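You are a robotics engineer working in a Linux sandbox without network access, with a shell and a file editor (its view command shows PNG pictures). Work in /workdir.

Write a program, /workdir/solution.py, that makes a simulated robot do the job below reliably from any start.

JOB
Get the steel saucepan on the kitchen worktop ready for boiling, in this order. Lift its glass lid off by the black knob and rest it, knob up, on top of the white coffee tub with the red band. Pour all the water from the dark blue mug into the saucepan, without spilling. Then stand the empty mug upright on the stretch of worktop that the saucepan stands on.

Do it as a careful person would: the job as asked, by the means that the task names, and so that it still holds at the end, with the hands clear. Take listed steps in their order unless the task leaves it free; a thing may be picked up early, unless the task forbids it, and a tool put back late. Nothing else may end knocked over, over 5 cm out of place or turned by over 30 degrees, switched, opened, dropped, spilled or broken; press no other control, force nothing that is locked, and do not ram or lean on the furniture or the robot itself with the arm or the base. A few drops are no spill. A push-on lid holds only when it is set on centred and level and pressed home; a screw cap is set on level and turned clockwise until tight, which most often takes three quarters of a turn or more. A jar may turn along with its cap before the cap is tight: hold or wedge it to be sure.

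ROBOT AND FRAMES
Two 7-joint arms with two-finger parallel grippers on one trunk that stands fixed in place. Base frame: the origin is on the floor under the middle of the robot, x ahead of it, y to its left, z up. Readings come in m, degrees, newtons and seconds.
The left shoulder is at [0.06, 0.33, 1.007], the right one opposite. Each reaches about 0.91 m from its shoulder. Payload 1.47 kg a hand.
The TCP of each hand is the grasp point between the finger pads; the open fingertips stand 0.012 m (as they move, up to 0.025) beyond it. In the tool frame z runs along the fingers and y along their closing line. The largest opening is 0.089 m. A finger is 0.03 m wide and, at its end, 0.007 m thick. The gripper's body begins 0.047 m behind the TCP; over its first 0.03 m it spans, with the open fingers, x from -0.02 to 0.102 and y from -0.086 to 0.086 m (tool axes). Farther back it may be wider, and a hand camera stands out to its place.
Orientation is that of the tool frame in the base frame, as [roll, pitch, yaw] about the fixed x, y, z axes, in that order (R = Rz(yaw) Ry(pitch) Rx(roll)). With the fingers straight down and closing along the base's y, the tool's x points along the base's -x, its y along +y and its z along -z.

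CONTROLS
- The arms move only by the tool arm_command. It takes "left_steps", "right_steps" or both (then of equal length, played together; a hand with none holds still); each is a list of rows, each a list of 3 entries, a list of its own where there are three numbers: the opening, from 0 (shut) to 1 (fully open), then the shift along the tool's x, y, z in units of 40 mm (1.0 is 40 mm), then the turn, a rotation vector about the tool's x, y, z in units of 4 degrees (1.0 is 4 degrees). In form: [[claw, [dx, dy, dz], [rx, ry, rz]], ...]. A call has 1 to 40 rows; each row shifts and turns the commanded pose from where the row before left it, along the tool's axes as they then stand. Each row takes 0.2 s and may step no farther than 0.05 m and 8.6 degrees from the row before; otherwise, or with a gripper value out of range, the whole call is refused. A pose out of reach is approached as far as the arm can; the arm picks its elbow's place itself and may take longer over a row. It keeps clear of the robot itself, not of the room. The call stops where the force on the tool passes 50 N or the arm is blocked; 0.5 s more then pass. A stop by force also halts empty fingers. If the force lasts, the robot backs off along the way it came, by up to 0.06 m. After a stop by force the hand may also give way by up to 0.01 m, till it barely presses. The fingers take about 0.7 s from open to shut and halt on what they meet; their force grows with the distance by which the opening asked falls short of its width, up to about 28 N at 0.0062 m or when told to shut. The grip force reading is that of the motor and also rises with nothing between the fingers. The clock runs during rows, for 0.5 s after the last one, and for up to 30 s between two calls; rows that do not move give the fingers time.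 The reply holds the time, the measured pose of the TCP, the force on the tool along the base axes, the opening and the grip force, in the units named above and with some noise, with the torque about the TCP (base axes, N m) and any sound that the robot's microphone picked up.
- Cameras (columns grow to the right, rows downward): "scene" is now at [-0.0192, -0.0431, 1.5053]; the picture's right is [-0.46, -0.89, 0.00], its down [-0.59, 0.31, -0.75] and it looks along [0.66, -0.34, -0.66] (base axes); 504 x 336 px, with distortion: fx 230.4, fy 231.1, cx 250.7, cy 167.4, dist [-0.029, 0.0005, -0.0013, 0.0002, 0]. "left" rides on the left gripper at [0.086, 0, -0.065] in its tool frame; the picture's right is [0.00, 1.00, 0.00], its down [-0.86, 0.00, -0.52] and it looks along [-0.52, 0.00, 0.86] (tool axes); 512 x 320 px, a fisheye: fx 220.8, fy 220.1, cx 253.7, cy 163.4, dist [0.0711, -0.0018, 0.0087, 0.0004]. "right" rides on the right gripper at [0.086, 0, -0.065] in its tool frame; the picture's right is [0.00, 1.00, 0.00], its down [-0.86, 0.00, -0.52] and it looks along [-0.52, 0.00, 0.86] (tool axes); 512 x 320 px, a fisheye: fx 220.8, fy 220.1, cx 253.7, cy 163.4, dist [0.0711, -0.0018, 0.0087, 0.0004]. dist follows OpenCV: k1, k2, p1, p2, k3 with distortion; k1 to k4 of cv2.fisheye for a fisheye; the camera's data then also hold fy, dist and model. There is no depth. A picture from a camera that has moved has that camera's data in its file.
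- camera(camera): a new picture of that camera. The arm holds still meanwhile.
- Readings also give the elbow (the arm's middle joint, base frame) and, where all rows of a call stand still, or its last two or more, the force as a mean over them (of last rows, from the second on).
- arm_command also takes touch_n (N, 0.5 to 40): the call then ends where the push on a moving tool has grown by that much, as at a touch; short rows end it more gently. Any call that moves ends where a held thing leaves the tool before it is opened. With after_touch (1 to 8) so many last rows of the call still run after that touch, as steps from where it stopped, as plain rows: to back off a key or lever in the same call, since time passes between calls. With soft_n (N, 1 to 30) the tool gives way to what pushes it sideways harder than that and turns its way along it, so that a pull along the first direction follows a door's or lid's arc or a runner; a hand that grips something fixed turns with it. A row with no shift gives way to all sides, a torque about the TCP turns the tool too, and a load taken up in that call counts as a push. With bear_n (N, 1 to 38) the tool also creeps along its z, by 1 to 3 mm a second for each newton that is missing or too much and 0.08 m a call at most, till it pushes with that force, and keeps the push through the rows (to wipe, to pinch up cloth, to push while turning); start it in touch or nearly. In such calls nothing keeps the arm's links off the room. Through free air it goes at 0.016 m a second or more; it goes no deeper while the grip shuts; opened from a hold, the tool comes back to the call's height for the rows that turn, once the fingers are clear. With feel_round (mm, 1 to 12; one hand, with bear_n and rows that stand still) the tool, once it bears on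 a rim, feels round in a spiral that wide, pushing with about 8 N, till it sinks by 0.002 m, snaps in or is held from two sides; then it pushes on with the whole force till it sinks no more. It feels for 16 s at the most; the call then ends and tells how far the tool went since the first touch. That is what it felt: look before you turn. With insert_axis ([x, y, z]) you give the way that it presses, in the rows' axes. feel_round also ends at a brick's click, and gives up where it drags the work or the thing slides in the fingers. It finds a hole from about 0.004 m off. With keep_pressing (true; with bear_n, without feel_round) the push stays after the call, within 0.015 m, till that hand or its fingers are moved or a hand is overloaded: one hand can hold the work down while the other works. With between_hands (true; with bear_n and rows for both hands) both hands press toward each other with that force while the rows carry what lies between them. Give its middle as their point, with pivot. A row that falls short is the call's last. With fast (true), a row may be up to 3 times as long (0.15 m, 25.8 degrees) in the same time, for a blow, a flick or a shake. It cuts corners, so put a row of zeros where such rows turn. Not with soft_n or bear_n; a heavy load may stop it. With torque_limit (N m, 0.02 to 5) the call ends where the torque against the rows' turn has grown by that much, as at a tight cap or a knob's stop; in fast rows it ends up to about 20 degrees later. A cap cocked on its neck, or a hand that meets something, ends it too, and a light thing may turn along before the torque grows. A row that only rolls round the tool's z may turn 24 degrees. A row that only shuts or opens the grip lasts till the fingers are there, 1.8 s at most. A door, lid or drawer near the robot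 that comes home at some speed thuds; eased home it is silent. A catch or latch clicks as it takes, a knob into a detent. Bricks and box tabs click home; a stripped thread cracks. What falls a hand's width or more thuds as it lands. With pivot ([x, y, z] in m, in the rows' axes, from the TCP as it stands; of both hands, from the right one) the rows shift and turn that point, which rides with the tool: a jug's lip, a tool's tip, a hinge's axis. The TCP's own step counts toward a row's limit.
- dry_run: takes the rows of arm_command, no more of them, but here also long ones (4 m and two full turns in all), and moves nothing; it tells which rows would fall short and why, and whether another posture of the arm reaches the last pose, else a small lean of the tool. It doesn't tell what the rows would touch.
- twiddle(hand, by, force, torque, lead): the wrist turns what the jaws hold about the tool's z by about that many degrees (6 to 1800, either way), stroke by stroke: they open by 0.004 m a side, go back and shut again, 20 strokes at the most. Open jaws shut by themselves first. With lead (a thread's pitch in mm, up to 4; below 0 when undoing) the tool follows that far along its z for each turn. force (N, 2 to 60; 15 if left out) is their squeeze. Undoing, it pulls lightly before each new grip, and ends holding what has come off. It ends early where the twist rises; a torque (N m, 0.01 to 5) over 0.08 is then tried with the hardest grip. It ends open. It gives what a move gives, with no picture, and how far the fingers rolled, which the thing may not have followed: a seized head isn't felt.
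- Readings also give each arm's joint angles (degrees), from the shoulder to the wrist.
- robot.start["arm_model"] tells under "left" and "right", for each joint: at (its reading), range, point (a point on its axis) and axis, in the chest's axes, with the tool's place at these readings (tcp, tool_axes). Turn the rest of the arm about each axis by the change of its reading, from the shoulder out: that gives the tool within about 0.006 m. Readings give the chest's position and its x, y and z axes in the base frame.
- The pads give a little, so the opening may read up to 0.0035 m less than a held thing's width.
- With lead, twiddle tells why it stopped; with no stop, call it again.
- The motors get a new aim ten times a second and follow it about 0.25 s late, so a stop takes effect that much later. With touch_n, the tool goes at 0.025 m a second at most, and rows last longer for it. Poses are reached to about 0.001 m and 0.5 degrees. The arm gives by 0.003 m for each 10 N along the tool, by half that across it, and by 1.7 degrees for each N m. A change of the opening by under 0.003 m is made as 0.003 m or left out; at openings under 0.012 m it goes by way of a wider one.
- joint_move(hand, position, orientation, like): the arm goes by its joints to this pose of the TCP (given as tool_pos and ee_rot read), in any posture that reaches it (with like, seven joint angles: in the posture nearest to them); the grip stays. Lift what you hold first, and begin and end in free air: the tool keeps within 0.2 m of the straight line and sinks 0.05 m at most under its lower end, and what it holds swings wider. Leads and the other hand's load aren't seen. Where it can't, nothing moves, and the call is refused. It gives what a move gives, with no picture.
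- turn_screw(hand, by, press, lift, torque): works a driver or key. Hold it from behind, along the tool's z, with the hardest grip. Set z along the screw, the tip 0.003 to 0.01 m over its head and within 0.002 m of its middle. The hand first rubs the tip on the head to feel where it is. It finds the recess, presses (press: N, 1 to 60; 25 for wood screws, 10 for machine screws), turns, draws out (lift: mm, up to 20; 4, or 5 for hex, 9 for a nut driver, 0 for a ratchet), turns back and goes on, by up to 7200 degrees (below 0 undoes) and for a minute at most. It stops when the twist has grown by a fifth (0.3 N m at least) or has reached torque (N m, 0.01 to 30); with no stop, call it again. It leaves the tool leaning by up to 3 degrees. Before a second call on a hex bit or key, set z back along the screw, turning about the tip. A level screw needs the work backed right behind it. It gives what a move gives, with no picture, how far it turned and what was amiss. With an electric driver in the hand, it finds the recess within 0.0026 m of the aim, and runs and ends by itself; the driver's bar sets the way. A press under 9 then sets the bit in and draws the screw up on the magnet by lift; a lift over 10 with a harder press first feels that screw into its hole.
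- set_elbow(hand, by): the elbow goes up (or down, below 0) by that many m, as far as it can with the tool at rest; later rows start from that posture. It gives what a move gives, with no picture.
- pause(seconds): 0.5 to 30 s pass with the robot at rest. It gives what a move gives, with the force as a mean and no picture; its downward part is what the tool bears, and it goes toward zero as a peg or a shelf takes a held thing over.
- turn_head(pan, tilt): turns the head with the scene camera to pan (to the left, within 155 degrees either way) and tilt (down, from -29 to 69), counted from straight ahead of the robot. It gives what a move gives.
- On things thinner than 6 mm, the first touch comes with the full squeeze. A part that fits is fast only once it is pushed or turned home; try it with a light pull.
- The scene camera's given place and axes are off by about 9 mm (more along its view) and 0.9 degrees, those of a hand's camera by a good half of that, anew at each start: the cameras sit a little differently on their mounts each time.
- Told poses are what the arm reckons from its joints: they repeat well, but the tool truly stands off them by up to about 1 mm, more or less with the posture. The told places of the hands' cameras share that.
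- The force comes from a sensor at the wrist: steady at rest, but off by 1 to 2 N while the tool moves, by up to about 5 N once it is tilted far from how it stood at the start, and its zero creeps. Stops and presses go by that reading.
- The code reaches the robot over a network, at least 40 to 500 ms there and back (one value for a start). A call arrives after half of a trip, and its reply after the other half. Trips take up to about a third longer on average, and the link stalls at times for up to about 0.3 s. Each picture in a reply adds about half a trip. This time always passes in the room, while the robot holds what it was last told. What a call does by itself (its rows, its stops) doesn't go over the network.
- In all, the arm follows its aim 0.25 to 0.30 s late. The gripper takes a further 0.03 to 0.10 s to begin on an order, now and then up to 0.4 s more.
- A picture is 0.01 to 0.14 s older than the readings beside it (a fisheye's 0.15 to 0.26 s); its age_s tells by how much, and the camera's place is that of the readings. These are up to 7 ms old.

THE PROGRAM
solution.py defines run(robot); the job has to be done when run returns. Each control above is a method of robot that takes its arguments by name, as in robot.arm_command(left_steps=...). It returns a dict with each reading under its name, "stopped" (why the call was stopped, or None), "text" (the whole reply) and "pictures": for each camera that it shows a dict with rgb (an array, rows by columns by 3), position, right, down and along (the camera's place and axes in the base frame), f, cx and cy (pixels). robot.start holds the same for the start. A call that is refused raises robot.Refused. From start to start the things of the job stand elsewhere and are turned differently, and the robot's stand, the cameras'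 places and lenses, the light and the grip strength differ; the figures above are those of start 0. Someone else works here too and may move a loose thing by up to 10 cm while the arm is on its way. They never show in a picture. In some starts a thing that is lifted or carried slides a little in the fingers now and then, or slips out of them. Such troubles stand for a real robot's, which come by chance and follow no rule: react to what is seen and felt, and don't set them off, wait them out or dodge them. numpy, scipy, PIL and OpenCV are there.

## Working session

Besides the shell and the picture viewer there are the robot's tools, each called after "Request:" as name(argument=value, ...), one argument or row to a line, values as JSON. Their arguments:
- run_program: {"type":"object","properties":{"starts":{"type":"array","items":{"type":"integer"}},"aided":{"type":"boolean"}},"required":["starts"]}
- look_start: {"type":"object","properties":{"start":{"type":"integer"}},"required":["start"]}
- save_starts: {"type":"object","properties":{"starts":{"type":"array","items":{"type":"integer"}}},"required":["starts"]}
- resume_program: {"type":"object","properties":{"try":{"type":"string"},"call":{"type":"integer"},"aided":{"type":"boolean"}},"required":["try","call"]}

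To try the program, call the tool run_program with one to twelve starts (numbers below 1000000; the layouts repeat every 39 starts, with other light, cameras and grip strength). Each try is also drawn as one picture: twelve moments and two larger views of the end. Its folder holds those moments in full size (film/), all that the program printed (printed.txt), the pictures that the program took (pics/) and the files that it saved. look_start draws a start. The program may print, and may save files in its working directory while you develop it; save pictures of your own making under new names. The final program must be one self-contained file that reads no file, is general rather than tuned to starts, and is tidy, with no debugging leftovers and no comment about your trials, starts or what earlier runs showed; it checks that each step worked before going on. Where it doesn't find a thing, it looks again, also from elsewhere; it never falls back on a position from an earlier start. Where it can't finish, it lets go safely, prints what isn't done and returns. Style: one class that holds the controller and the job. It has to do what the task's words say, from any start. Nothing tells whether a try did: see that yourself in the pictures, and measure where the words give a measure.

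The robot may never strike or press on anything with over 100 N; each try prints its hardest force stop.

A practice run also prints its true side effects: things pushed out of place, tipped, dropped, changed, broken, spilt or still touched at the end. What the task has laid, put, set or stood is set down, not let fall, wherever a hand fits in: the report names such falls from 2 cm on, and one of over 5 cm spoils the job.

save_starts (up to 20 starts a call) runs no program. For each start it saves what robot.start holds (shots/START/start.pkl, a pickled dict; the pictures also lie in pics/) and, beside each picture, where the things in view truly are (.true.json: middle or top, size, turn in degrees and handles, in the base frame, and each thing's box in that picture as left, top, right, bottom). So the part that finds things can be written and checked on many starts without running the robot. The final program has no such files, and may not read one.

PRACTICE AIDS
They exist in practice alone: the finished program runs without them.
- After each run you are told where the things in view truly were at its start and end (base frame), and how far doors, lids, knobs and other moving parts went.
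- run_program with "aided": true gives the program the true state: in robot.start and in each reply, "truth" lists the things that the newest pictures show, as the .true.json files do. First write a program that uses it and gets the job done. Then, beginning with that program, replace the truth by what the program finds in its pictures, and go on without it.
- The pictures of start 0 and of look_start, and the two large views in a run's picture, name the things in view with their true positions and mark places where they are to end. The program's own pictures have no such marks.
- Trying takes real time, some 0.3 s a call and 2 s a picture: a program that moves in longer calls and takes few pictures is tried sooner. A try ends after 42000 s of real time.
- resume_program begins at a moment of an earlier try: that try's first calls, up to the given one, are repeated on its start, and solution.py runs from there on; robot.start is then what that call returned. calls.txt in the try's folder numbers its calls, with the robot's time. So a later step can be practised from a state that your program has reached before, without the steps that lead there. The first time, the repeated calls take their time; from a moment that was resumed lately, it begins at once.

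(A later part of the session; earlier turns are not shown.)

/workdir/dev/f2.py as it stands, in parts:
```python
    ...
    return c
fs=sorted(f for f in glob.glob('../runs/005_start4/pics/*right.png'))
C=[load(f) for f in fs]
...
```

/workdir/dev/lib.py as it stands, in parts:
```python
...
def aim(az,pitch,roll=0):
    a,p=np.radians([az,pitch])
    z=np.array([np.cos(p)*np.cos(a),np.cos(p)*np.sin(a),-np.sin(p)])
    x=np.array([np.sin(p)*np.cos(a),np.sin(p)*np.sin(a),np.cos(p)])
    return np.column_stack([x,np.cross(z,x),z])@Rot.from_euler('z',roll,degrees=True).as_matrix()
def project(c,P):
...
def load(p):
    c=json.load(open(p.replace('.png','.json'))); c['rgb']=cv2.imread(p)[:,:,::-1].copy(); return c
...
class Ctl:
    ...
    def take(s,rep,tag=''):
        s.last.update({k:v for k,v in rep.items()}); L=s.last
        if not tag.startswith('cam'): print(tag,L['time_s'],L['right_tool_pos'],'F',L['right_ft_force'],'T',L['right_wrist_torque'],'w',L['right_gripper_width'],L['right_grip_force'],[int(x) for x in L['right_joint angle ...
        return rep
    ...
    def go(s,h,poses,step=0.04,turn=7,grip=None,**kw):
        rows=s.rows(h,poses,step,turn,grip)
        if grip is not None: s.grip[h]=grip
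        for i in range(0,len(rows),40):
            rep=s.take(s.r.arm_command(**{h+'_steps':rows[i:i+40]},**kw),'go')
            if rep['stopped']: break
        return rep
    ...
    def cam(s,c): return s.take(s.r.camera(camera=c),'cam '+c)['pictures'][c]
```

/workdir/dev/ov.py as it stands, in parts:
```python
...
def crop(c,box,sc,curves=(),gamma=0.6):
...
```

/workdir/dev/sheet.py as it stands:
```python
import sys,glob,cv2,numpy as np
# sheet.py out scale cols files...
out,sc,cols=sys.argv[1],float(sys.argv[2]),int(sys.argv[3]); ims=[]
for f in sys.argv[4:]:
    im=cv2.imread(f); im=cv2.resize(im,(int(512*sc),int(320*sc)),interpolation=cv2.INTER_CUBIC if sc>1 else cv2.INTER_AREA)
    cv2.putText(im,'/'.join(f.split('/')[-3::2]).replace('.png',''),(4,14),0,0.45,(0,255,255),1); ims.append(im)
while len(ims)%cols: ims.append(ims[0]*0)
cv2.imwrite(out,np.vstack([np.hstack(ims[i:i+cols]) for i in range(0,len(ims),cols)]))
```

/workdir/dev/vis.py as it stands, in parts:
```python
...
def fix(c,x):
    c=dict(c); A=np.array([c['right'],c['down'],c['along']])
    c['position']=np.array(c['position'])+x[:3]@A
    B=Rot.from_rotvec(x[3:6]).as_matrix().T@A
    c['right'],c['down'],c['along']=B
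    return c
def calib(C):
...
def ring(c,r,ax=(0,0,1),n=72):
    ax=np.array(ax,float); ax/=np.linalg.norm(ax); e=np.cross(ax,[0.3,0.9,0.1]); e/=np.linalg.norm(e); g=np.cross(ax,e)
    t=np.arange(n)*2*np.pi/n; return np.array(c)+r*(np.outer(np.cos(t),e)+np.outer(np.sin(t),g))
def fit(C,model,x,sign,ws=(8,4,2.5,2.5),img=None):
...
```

View /workdir/dev/v.png

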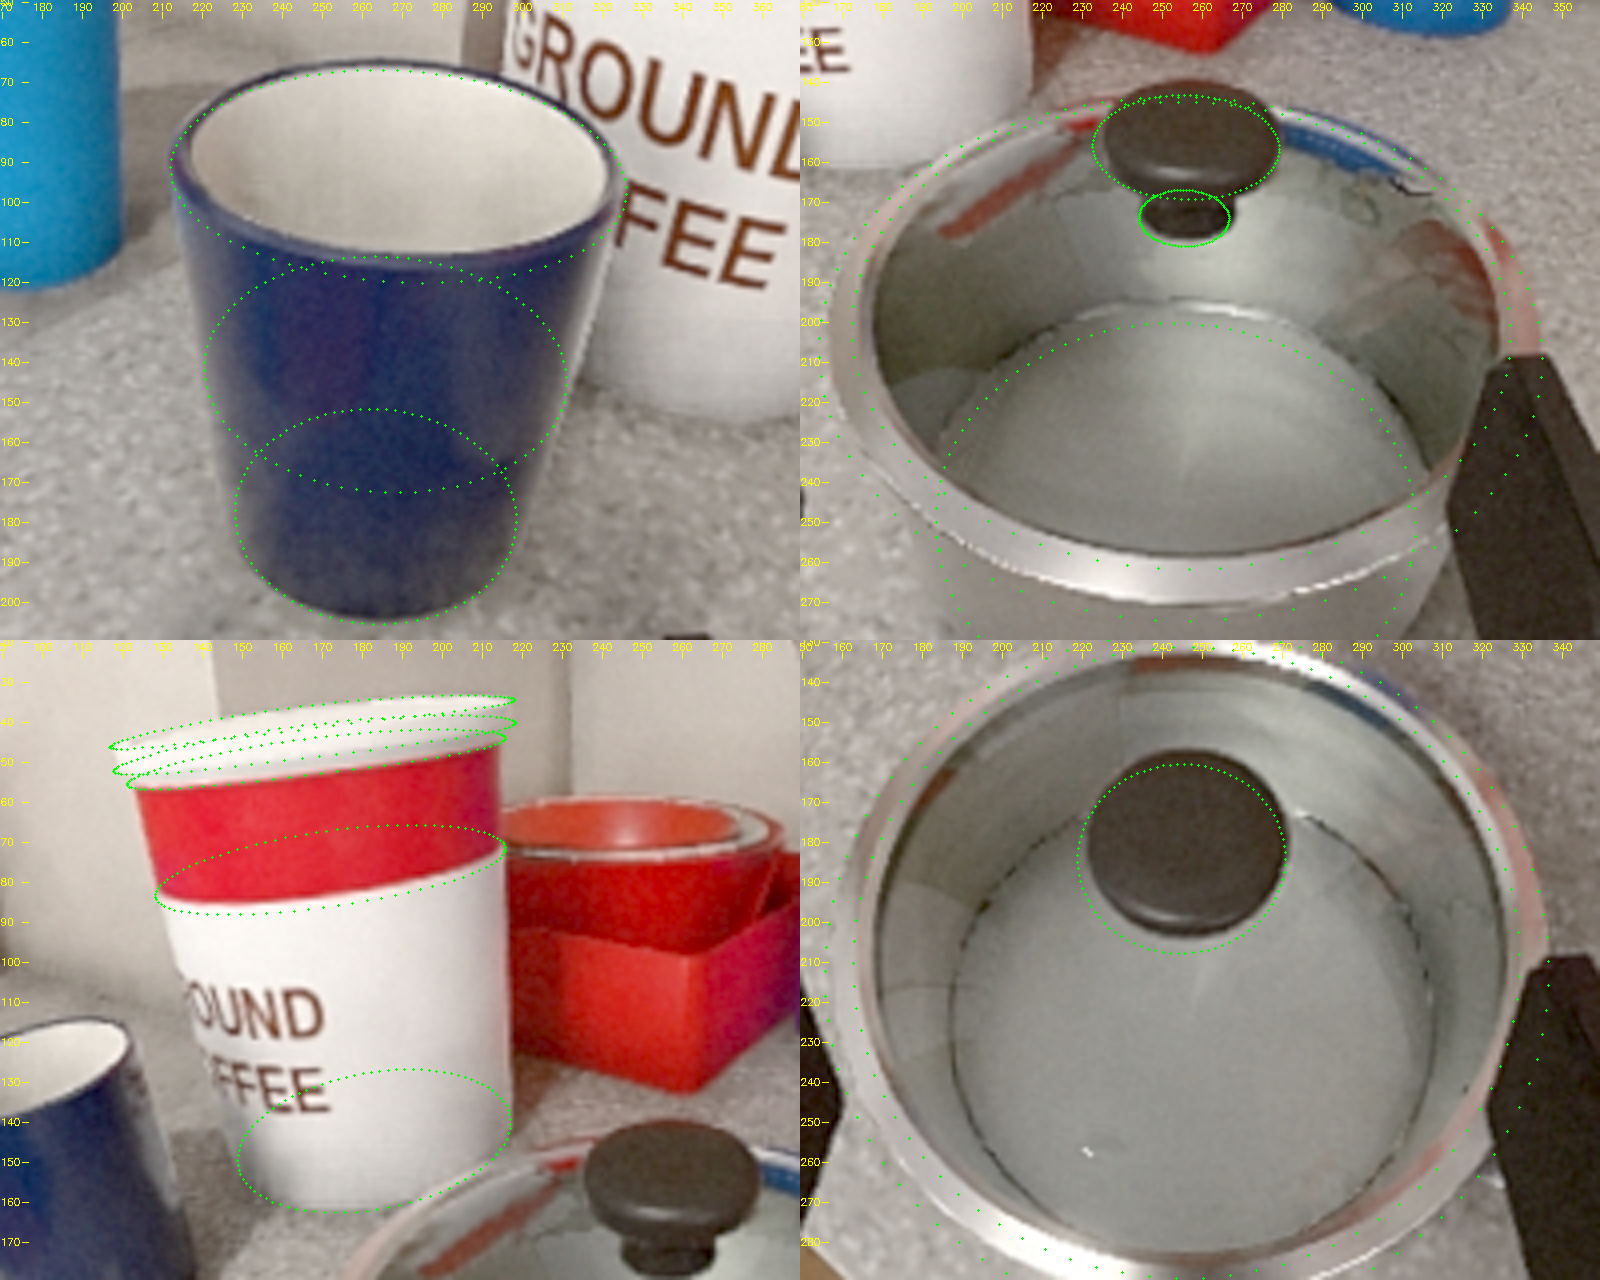

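```bash
cd /workdir/dev; cat > m2.py <<'E'
from vis import *
import sys
def tool(c):
    A=np.array([c['right'],c['down'],c['along']]).T
    a=np.radians(31.14); B=np.array([[0,1,0],[-np.cos(a),0,-np.sin(a)],[-np.sin(a),0,np.cos(a)]]).T
    R=A@B.T; return np.array(c['position'])-R@[0.086,0,-0.065],R
def heldfit(c,x,X):
    p,R=tool(c); c=fix(c,x)
    m=lambda X:p+ring(X[:3],0.0368,[1,X[3],X[4]])@R.T
    X,a,b=fit([c],m,X,-1,(14,10,6,3,2)); ax=np.array([1,X[3],X[4]]); ax/=np.linalg.norm(ax)
    return X,'rim %s  side %.1f fwd %.1f  axis@grip %s q %.2f %.2f'%(X[:3]*1000,np.degrees(np.arctan(X[3])),np.degrees(np.arctan(X[4])),(X[:3]-ax*X[0]/ax[0])*1000,a,b)
if __name__=='__main__':
  for D,n in(('../runs/007_start16/pics/',7),('../runs/006_start4/pics/',9)):
    fs=sorted(glob.glob(D+'*right.png')); x=calib([load(f) for f in fs[:n]+fs[-1:]])
    X=np.array([0.045,0,0,0,-0.17])
    for f in fs[n:-1]:
        X,s=heldfit(load(f),x,X); print(f[-13:-10],s)
E
python3 m2.py; cd ..; python3 - <<'E'
import cv2,numpy as np
ims=[cv2.resize(cv2.imread(f'runs/007_start16/pics/{k}_right.png')[100:320,292:512],None,fx=3.4,fy=3.4,interpolation=cv2.INTER_CUBIC) for k in('058','062')]
cv2.imwrite('dev/v.png',(255*(np.hstack(ims)/255.)**0.6).astype(np.uint8))
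E
```

```text
calib [-1.9074  1.9515 -6.6335] [ 0.0066 -0.3939  0.0791] 1416 560 0.3836205857031037
039 rim [43.7024 -1.4152 -0.474 ]  side 0.1 fwd -9.8  axis@grip [ 0.     -1.4732  7.0587] q 0.20 1.00
043 rim [38.9068 -1.7401 -1.2136]  side 1.0 fwd -30.3  axis@grip [ 0.     -2.4159 21.547 ] q 0.78 0.65
047 rim [38.7185 -2.0129 -1.3095]  side -7.2 fwd -26.0  axis@grip [ 0.      2.8448 17.5549] q 0.64 0.69
051 rim [30.5716 -1.6523  1.3304]  side -0.3 fwd -10.3  axis@grip [ 0.     -1.4931  6.8982] q 0.14 1.00
055 rim [30.5354 -1.6664  1.2864]  side -0.4 fwd -10.3  axis@grip [ 0.     -1.4281  6.8501] q 0.12 1.00
058 rim [30.5013 -1.6599  1.3414]  side -0.4 fwd -10.4  axis@grip [ 0.     -1.4517  6.9127] q 0.06 1.00
062 rim [30.5157 -1.6312  1.3304]  side -0.2 fwd -10.3  axis@grip [ 0.     -1.501   6.8876] q 0.22 1.00
066 rim [36.6865 -1.6679  0.9541]  side -0.5 fwd -7.8  axis@grip [ 0.     -1.3462  5.9488] q 0.22 0.98
070 rim [39.8659 -1.5475 -0.4748]  side -0.3 fwd -7.7  axis@grip [ 0.     -1.3199  4.9089] q 0.13 0.98
075 rim [39.8859 -1.5494 -0.5051]  side -0.2 fwd -7.7  axis@grip [ 0.     -1.3951  4.9084] q 0.19 1.00
calib [ 6.829   2.3784 -1.5405] [ 0.3783  0.5764 -0.494 ] 3894 2731 0.2100663807608244
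037 rim [46.2502  0.9697 -3.7438]  side 0.2 fwd -10.2  axis@grip [0.     0.7691 4.5794] q 0.22 1.00
040 rim [46.2346  1.1845 -3.6181]  side 0.2 fwd -10.3  axis@grip [0.     1.0023 4.7526] q 0.23 1.00
043 rim [46.2614  1.1819 -3.6391]  side 0.2 fwd -10.2  axis@grip [0.     0.9913 4.7122] q 0.21 1.00
047 rim [46.2599  1.1871 -3.6154]  side 0.2 fwd -10.2  axis@grip [0.     1.0048 4.7143] q 0.24 1.00
051 rim [44.5754  0.8499 -3.0181]  side -0.5 fwd -9.7  axis@grip [0.     1.2545 4.5902] q 0.22 1.00
056 rim [44.5825  0.8616 -2.9917]  side -0.5 fwd -9.7  axis@grip [0.     1.2571 4.6334] q 0.19 1.00
060 rim [44.1354  0.6554 -4.6295]  side -1.0 fwd -10.5  axis@grip [0.     1.4127 3.588 ] q 0.21 1.00
065 rim [44.1478  0.6661 -4.6378]  side -0.9 fwd -10.5  axis@grip [0.     1.3595 3.572 ] q 0.24 1.00
070 rim [44.0957  0.6377 -4.5992]  side -0.9 fwd -10.7  axis@grip [0.     1.3382 3.698 ] q 0.17 0.99
074 rim [44.146   0.6265 -4.6228]  side -0.9 fwd -10.7  axis@grip [0.     1.3561 3.7015] q 0.12 0.96
079 rim [44.1313  0.6545 -4.6207]  side -0.9 fwd -10.7  axis@grip [0.     1.3602 3.6783] q 0.21 0.97
086 rim [37.3857  0.7596 -3.2797]  side -0.8 fwd -10.0  axis@grip [0.     1.3037 3.3374] q 0.22 1.00
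```

View /workdir/dev/v.png

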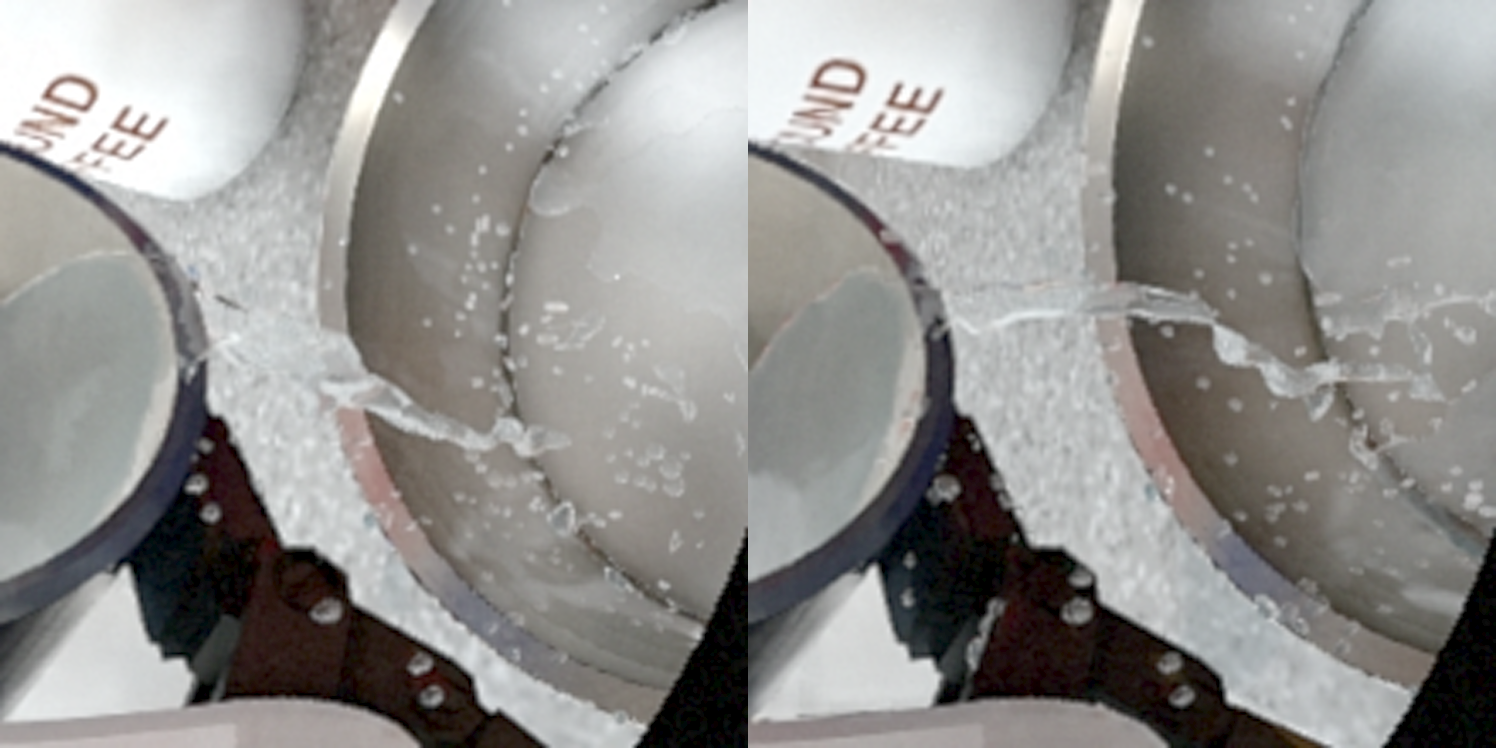

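```bash
cd /workdir; cat > dev/e3.py <<'E'
def box(x,y,z,d=0.006):
    g=[np.linspace(a,b,max(2,int(abs(b-a)/d)+2)) for a,b in (x,y,z)]
    P=np.stack(np.meshgrid(*g,indexing='ij'),-1); m=np.ones(P.shape[:3],bool); m[1:-1,1:-1,1:-1]=False
    return P[m]
def hand(w):
    h=w/2; P=[box((-.022,.022),(-.05,.05),(-.047,-.07)),box((-.038,.038),(-.05,.05),(-.07,-.15)),box((.068,.104),(-.018,.018),(-.09,-.055))]
    for s in(-1,1):
        P+=[box((-.015,.015),(s*h,s*(h+.008)),(-.022,.017)),box((-.016,.016),(s*h,s*(h+.02)),(-.04,-.02)),box((-.018,.018),(s*h,s*(h+.042)),(-.08,-.036))]
    return np.vstack(P)
def run(robot):
    c=Ctl(robot); H='right'; up=np.array([0,0,1.]); pan=np.array([.509,-.311])
    p,R=c.pose(H); c.grip[H]=0
    az=-5; f=aim(az,0)[:,2]; r=np.array([f[1],-f[0],0])
    top=p+R@[0.0305,0,0.0003]
    d=np.cos(np.radians(BETA))*f+np.sin(np.radians(BETA))*r; ax=np.cross(up,d)
    lip=top+0.04*d
    t=np.linspace(0,2*np.pi,48); M=np.vstack([top+np.column_stack([.04*np.cos(t),.04*np.sin(t),-z+0*t]) for z in np.linspace(0,.098,20)])
    P=np.vstack([M,p+hand(.08)@R.T])-lip
    def pose(th):
        Q=Rot.from_rotvec(ax*np.radians(th)).as_matrix()
        L=np.r_[pan,0.993]-np.interp(th,[0,50,70,120],S)*d-BACK*f
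        X=L+P@Q.T; rr=np.hypot(*(X[:,:2]-pan).T); gap=np.maximum(0,np.maximum(rr-.076,.067-rr))
        near=gap<MARG; h=max(0.005,np.max(0.993+np.sqrt(MARG**2-gap[near]**2)-X[near,2])) if near.any() else 0.005
        if th%15==0: print(th,round(h,3),end='; ')
        return L+h*up+Q@(p-lip),Q@R
    c.go(H,[(p+0.1*up,R),pose(0)],step=0.015)
    c.go(H,[pose(x) for x in np.arange(5,46,5.)])
    c.go(H,[pose(x) for x in np.arange(45+RATE,115.1,RATE)],turn=8.5); c.cam(H); c.take(robot.pause(seconds=1.5))
    c.go(H,[pose(x) for x in np.arange(110,-1,-5.)]); c.cam(H); c.cam('left')
E
(cat dev/lib.py; echo "BETA=90;S=[.02,.015,.015,.015];BACK=0.0;MARG=.008;RATE=3"; cat dev/e3.py) > solution.py
```

```text
(no output)
```

Request:
resume_program(
  try="007_start16",
  call=35,
)

```text
start 16: the program ran to its end; ended at 69 s after 8 calls; force stops 0; side effects: mug navy is still touched; picture: runs/008_start16/film.png
truly, at the start (base frame, m): saucepan lid middle [0.509, -0.311, 1.008], turned -135.0 degrees; coffee tub middle [0.753, -0.237, 1.004], turned -135.0 degrees; mug middle [0.629, -0.134, 0.959], turned 21.0 degrees; saucepan middle [0.459, -0.361, 0.951], turned -135.0 degrees; left kitchen worktop top [0.715, -0.371, 0.91], turned -135.0 degrees; striped dish towel middle [0.593, -0.397, 1.379], its own corners [[0.585, -0.381, 1.164], [0.586, -0.437, 1.18], [0.524, -0.379, 1.581], [0.644, -0.375, 1.492]], 14% lying open; lid middle [0.753, -0.237, 1.096], turned -135.0 degrees; plastic cup middle [0.778, -0.014, 0.965], turned -135.0 degrees
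truly, at the end (base frame, m): saucepan lid middle [0.751, -0.237, 1.126], turned -135.0 degrees; coffee tub middle [0.753, -0.237, 1.004], turned -135.0 degrees; mug middle [0.532, -0.245, 1.061], turned 21.0 degrees; saucepan middle [0.459, -0.361, 0.951], turned -135.0 degrees; left kitchen worktop top [0.715, -0.371, 0.91], turned -135.0 degrees; lid middle [0.753, -0.237, 1.096], turned -135.0 degrees; striped dish towel middle [0.593, -0.397, 1.379], its own corners [[0.585, -0.381, 1.164], [0.586, -0.437, 1.18], [0.524, -0.379, 1.581], [0.644, -0.375, 1.492]], 14% lying open; slotted spoon middle [0.752, -0.509, 1.081], turned 150.0 degrees; plastic cup middle [0.778, -0.014, 0.965], turned -135.0 degrees; wooden spatula middle [0.802, -0.489, 1.068], turned 90.0 degrees; wooden spoon middle [0.763, -0.57, 1.068], turned -136.0 degrees; whisk middle [0.824, -0.514, 1.064], turned 71.0 degrees; utensil crock middle [0.797, -0.536, 0.99], turned -135.0 degrees; mixing bowl middle [0.916, -0.392, 0.972], turned -135.0 degrees; mixing bowl middle [0.916, -0.392, 0.968], turned -135.0 degrees; mixing bowl middle [0.916, -0.392, 0.965], turned -135.0 degrees
0 0.106; go 53.2 [0.5075, -0.2503, 1.0711] F [-0.6, 3.0, -3.3] T [-0.06, 0.13, -0.41] w 0.0792 27.8 [-52, -49, 61, 167, -9, -39, 49]  
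15.0 0.099; 30.0 0.093; 45.0 0.072; go 55.8 [0.5087, -0.2463, 1.0716] F [-0.4, 2.7, -2.9] T [-0.12, 0.23, -0.4] w 0.0792 28.2 [-49, -29, 61, 167, 3, -53, 69]  
60.0 0.064; 75.0 0.059; 90.0 0.05; 105.0 0.049; go 61.0 [0.5055, -0.2837, 1.0878] F [-0.1, 3.3, -1.5] T [-0.01, 0.24, -0.48] w 0.0788 28.3 [-39, -3, 46, 166, 2, -78, 115]  
 63.3 [0.5057, -0.2838, 1.0882] F [-0.1, 3.3, -1.5] T [-0.01, 0.23, -0.48] w 0.0788 28.1 [-39, -3, 46, 166, 2, -78, 115]  
105.0 0.049; 90.0 0.05; 75.0 0.059; 60.0 0.064; 45.0 0.072; 30.0 0.093; 15.0 0.099; 0.0 0.106; go 68.7 [0.5087, -0.2512, 1.0695] F [-0.8, 2.7, -2.0] T [-0.06, 0.11, -0.39] w 0.0788 27.8 [-53, -48, 61, 167, -7, -40, 47]
```

```bash
cd /workdir; ls runs/008_start16/pics/ | tr '\n' ' '; F=$(ls runs/008_start16/pics/*.png | tail -3); python3 dev/sheet.py dev/v.png 1.6 2 $F runs/008_start16/film/11*
```

```text
044_right.json 044_right.png 050_right.json 050_right.png 054_right.json 054_right.png 055_left.json 055_left.png 
```

View /workdir/dev/v.png

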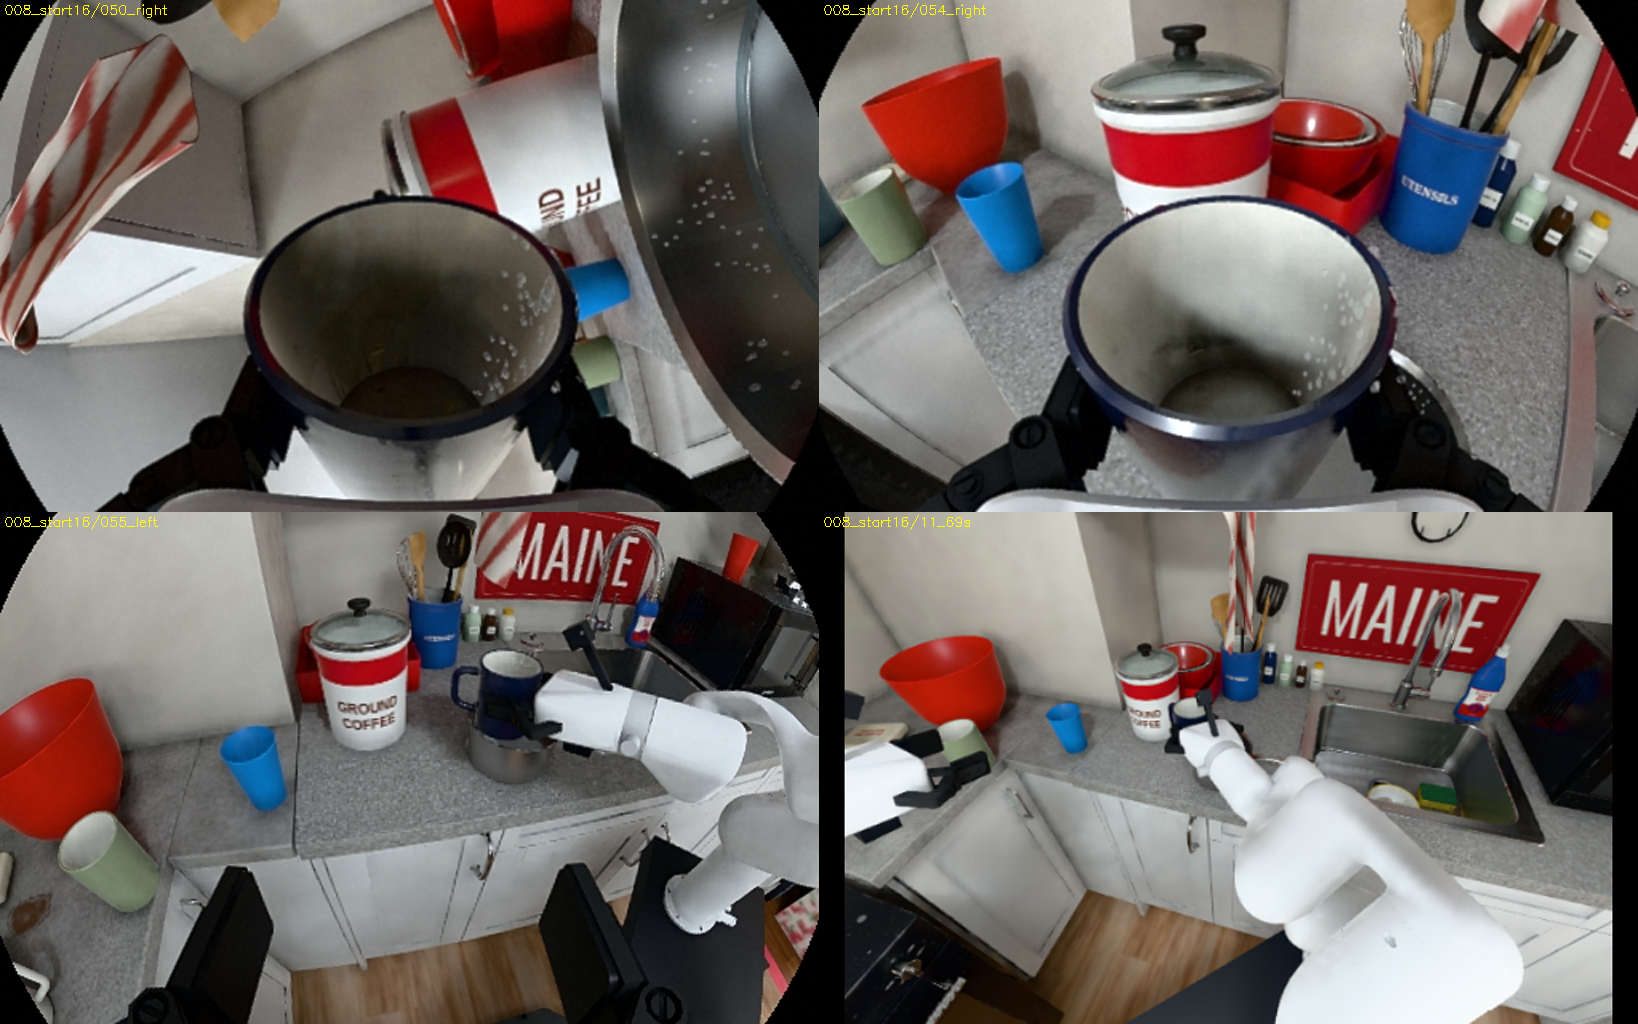

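```bash
cd /workdir/dev; cat > f3.py <<'E'
from vis import *
from m2 import tool
fs=sorted(glob.glob('../runs/005_start4/pics/*right.png')); f6=sorted(glob.glob('../runs/006_start4/pics/*right.png'))
C=[load(f) for f in fs]
x=calib(C+[load(f) for f in f6[9:]])
def toolcam(c):
    p,R=tool(c); c=dict(c); c['position']=R.T@(np.array(c['position'])-p)
    for k in('right','down','along'): c[k]=R.T@c[k]
    return c
def outline(q,w=0.0444):
    xh,zt,t1,t2,zt2=q; P=[];T=[]
    for s in(-1,1):
        y=s*w
        E=[([xh,y+s*.0015,zt],[xh,y+s*(t1-.0015),zt],4),([xh-.004,y,zt2],[-xh+.004,y,zt2],10),([-xh,y,zt-.004],[-xh,y,-.018],10),([xh,y+s*t1,zt-.002],[xh,y+s*t1,0.001],5),([xh,y+s*t2,-.006],[xh,y+s*t2,-.02],6)]
        for a,b,n in E: P.append(np.linspace(a,b,n)); T.append(np.tile(np.subtract(b,a)/np.linalg.norm(np.subtract(b,a)),(n,1)))
    return np.vstack(P),np.vstack(T)
def normals(c,P,T):
    uv=project(c,P); t=project(c,P+1e-4*T)-uv; n=np.column_stack([t[:,1],-t[:,0]]); n/=np.linalg.norm(n,axis=1)[:,None]
    mid=project(c,np.column_stack([0*P[:,0]+.005,np.sign(P[:,1])*0.046,0*P[:,0]-.004]))
    return uv,n*np.sign(np.sum(n*(uv-mid),1))[:,None]
def edges(g,uv,n,w):
    s=np.arange(-w-.5,w+.51,0.25); P=uv[:,None]+n[:,None]*s[None,:,None]
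    v=map_coordinates(g,[P[...,1],P[...,0]],order=1,mode='nearest'); d=v[:,4:]-v[:,:-4]
    return uv+n*s[d.argmax(1)+2][:,None]
g=np.mean([c['rgb'].mean(2) for c in C],0)
c=fix(toolcam(C[1]),x)
q=np.array([.015,.011,.007,.009,.011])
for w in(5,3,2,2):
    uv,n=normals(c,*outline(q)); e=edges(g,uv,n,w)
    q=least_squares(lambda q:np.sum((project(c,outline(q)[0])-e)*n,1),q,loss='cauchy',f_scale=.5,x_scale=.001).x
r=np.sum((project(c,outline(q)[0])-e)*n,1); print(q*1000,r.round(1))
c0=toolcam(C[1]); y=x.copy()
z=least_squares(lambda z:np.sum((project(fix(c0,np.r_[z[:3],x[3:]]),outline(z[3:])[0])-e)*n,1),np.r_[x[:3],q],loss='cauchy',f_scale=.5,x_scale=.001); print(z.x*1000,z.fun.round(1))
c['rgb']=np.repeat(g[...,None],3,2).astype(np.uint8)
cv2.imwrite('v.png',crop(c,(90,190,400,320),5,[outline(q)[0]],0.5))
E
python3 f3.py
```

```text
calib [6.4928 0.1933 2.3845] [ 0.1082  0.6655 -0.4435] 9892 2962 0.3539295335108148
[15.3549 11.1389  6.9425  9.6942 12.1352] [-0.5 -0.2 -0.2  0.  -0.  -0.3 -0.5 -0.3 -0.   0.2 -0.5 -0.3 -0.  -0.   0.3 -0.2 -0.2 -0.2 -0.2 -0.2  0.  -0.5 -0.2  0.   0.2 -0.   0.2  0.2  0.2 -1.5 -2.
  1.5 -2.   1.8  1.8  2.   0.   0.3  0.3  1.7  2.   2.   2.   2.   2.   2.   2.   2.   2.   2.   2.   2.   2.   2.   2.   2.   2.   2.   2.  -2.1 -2.1 -2.1
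 -2.1 -2.1  0.3 -0.2  0.   0.   0.  -0.2]
[ 5.8091  5.7332 -4.1782 15.5442  1.0086  6.3625  8.0864  2.7752] [-0.5 -0.2 -0.2  0.   0.1 -0.1 -0.4 -0.1  0.1  0.4 -0.4 -0.1  0.1  0.1  0.4 -0.1 -0.1 -0.1 -0.1 -0.1  0.2 -0.3 -0.   0.3  0.2 -0.   0.2  0.2  0.1 -3.2 -3.7
 -0.2 -3.8 -0.1 -0.1  2.   0.   0.3  0.3 -0.3 -0.1 -0.  -0.   0.   0.   0.1  0.1  0.1  0.2  0.1  0.   0.   0.  -0.  -0.  -0.  -0.  -0.1 -0.1 -0.1 -0.1 -0.1
 -0.1 -0.2  0.4 -0.1  0.2  0.2  0.2 -0.1]
```

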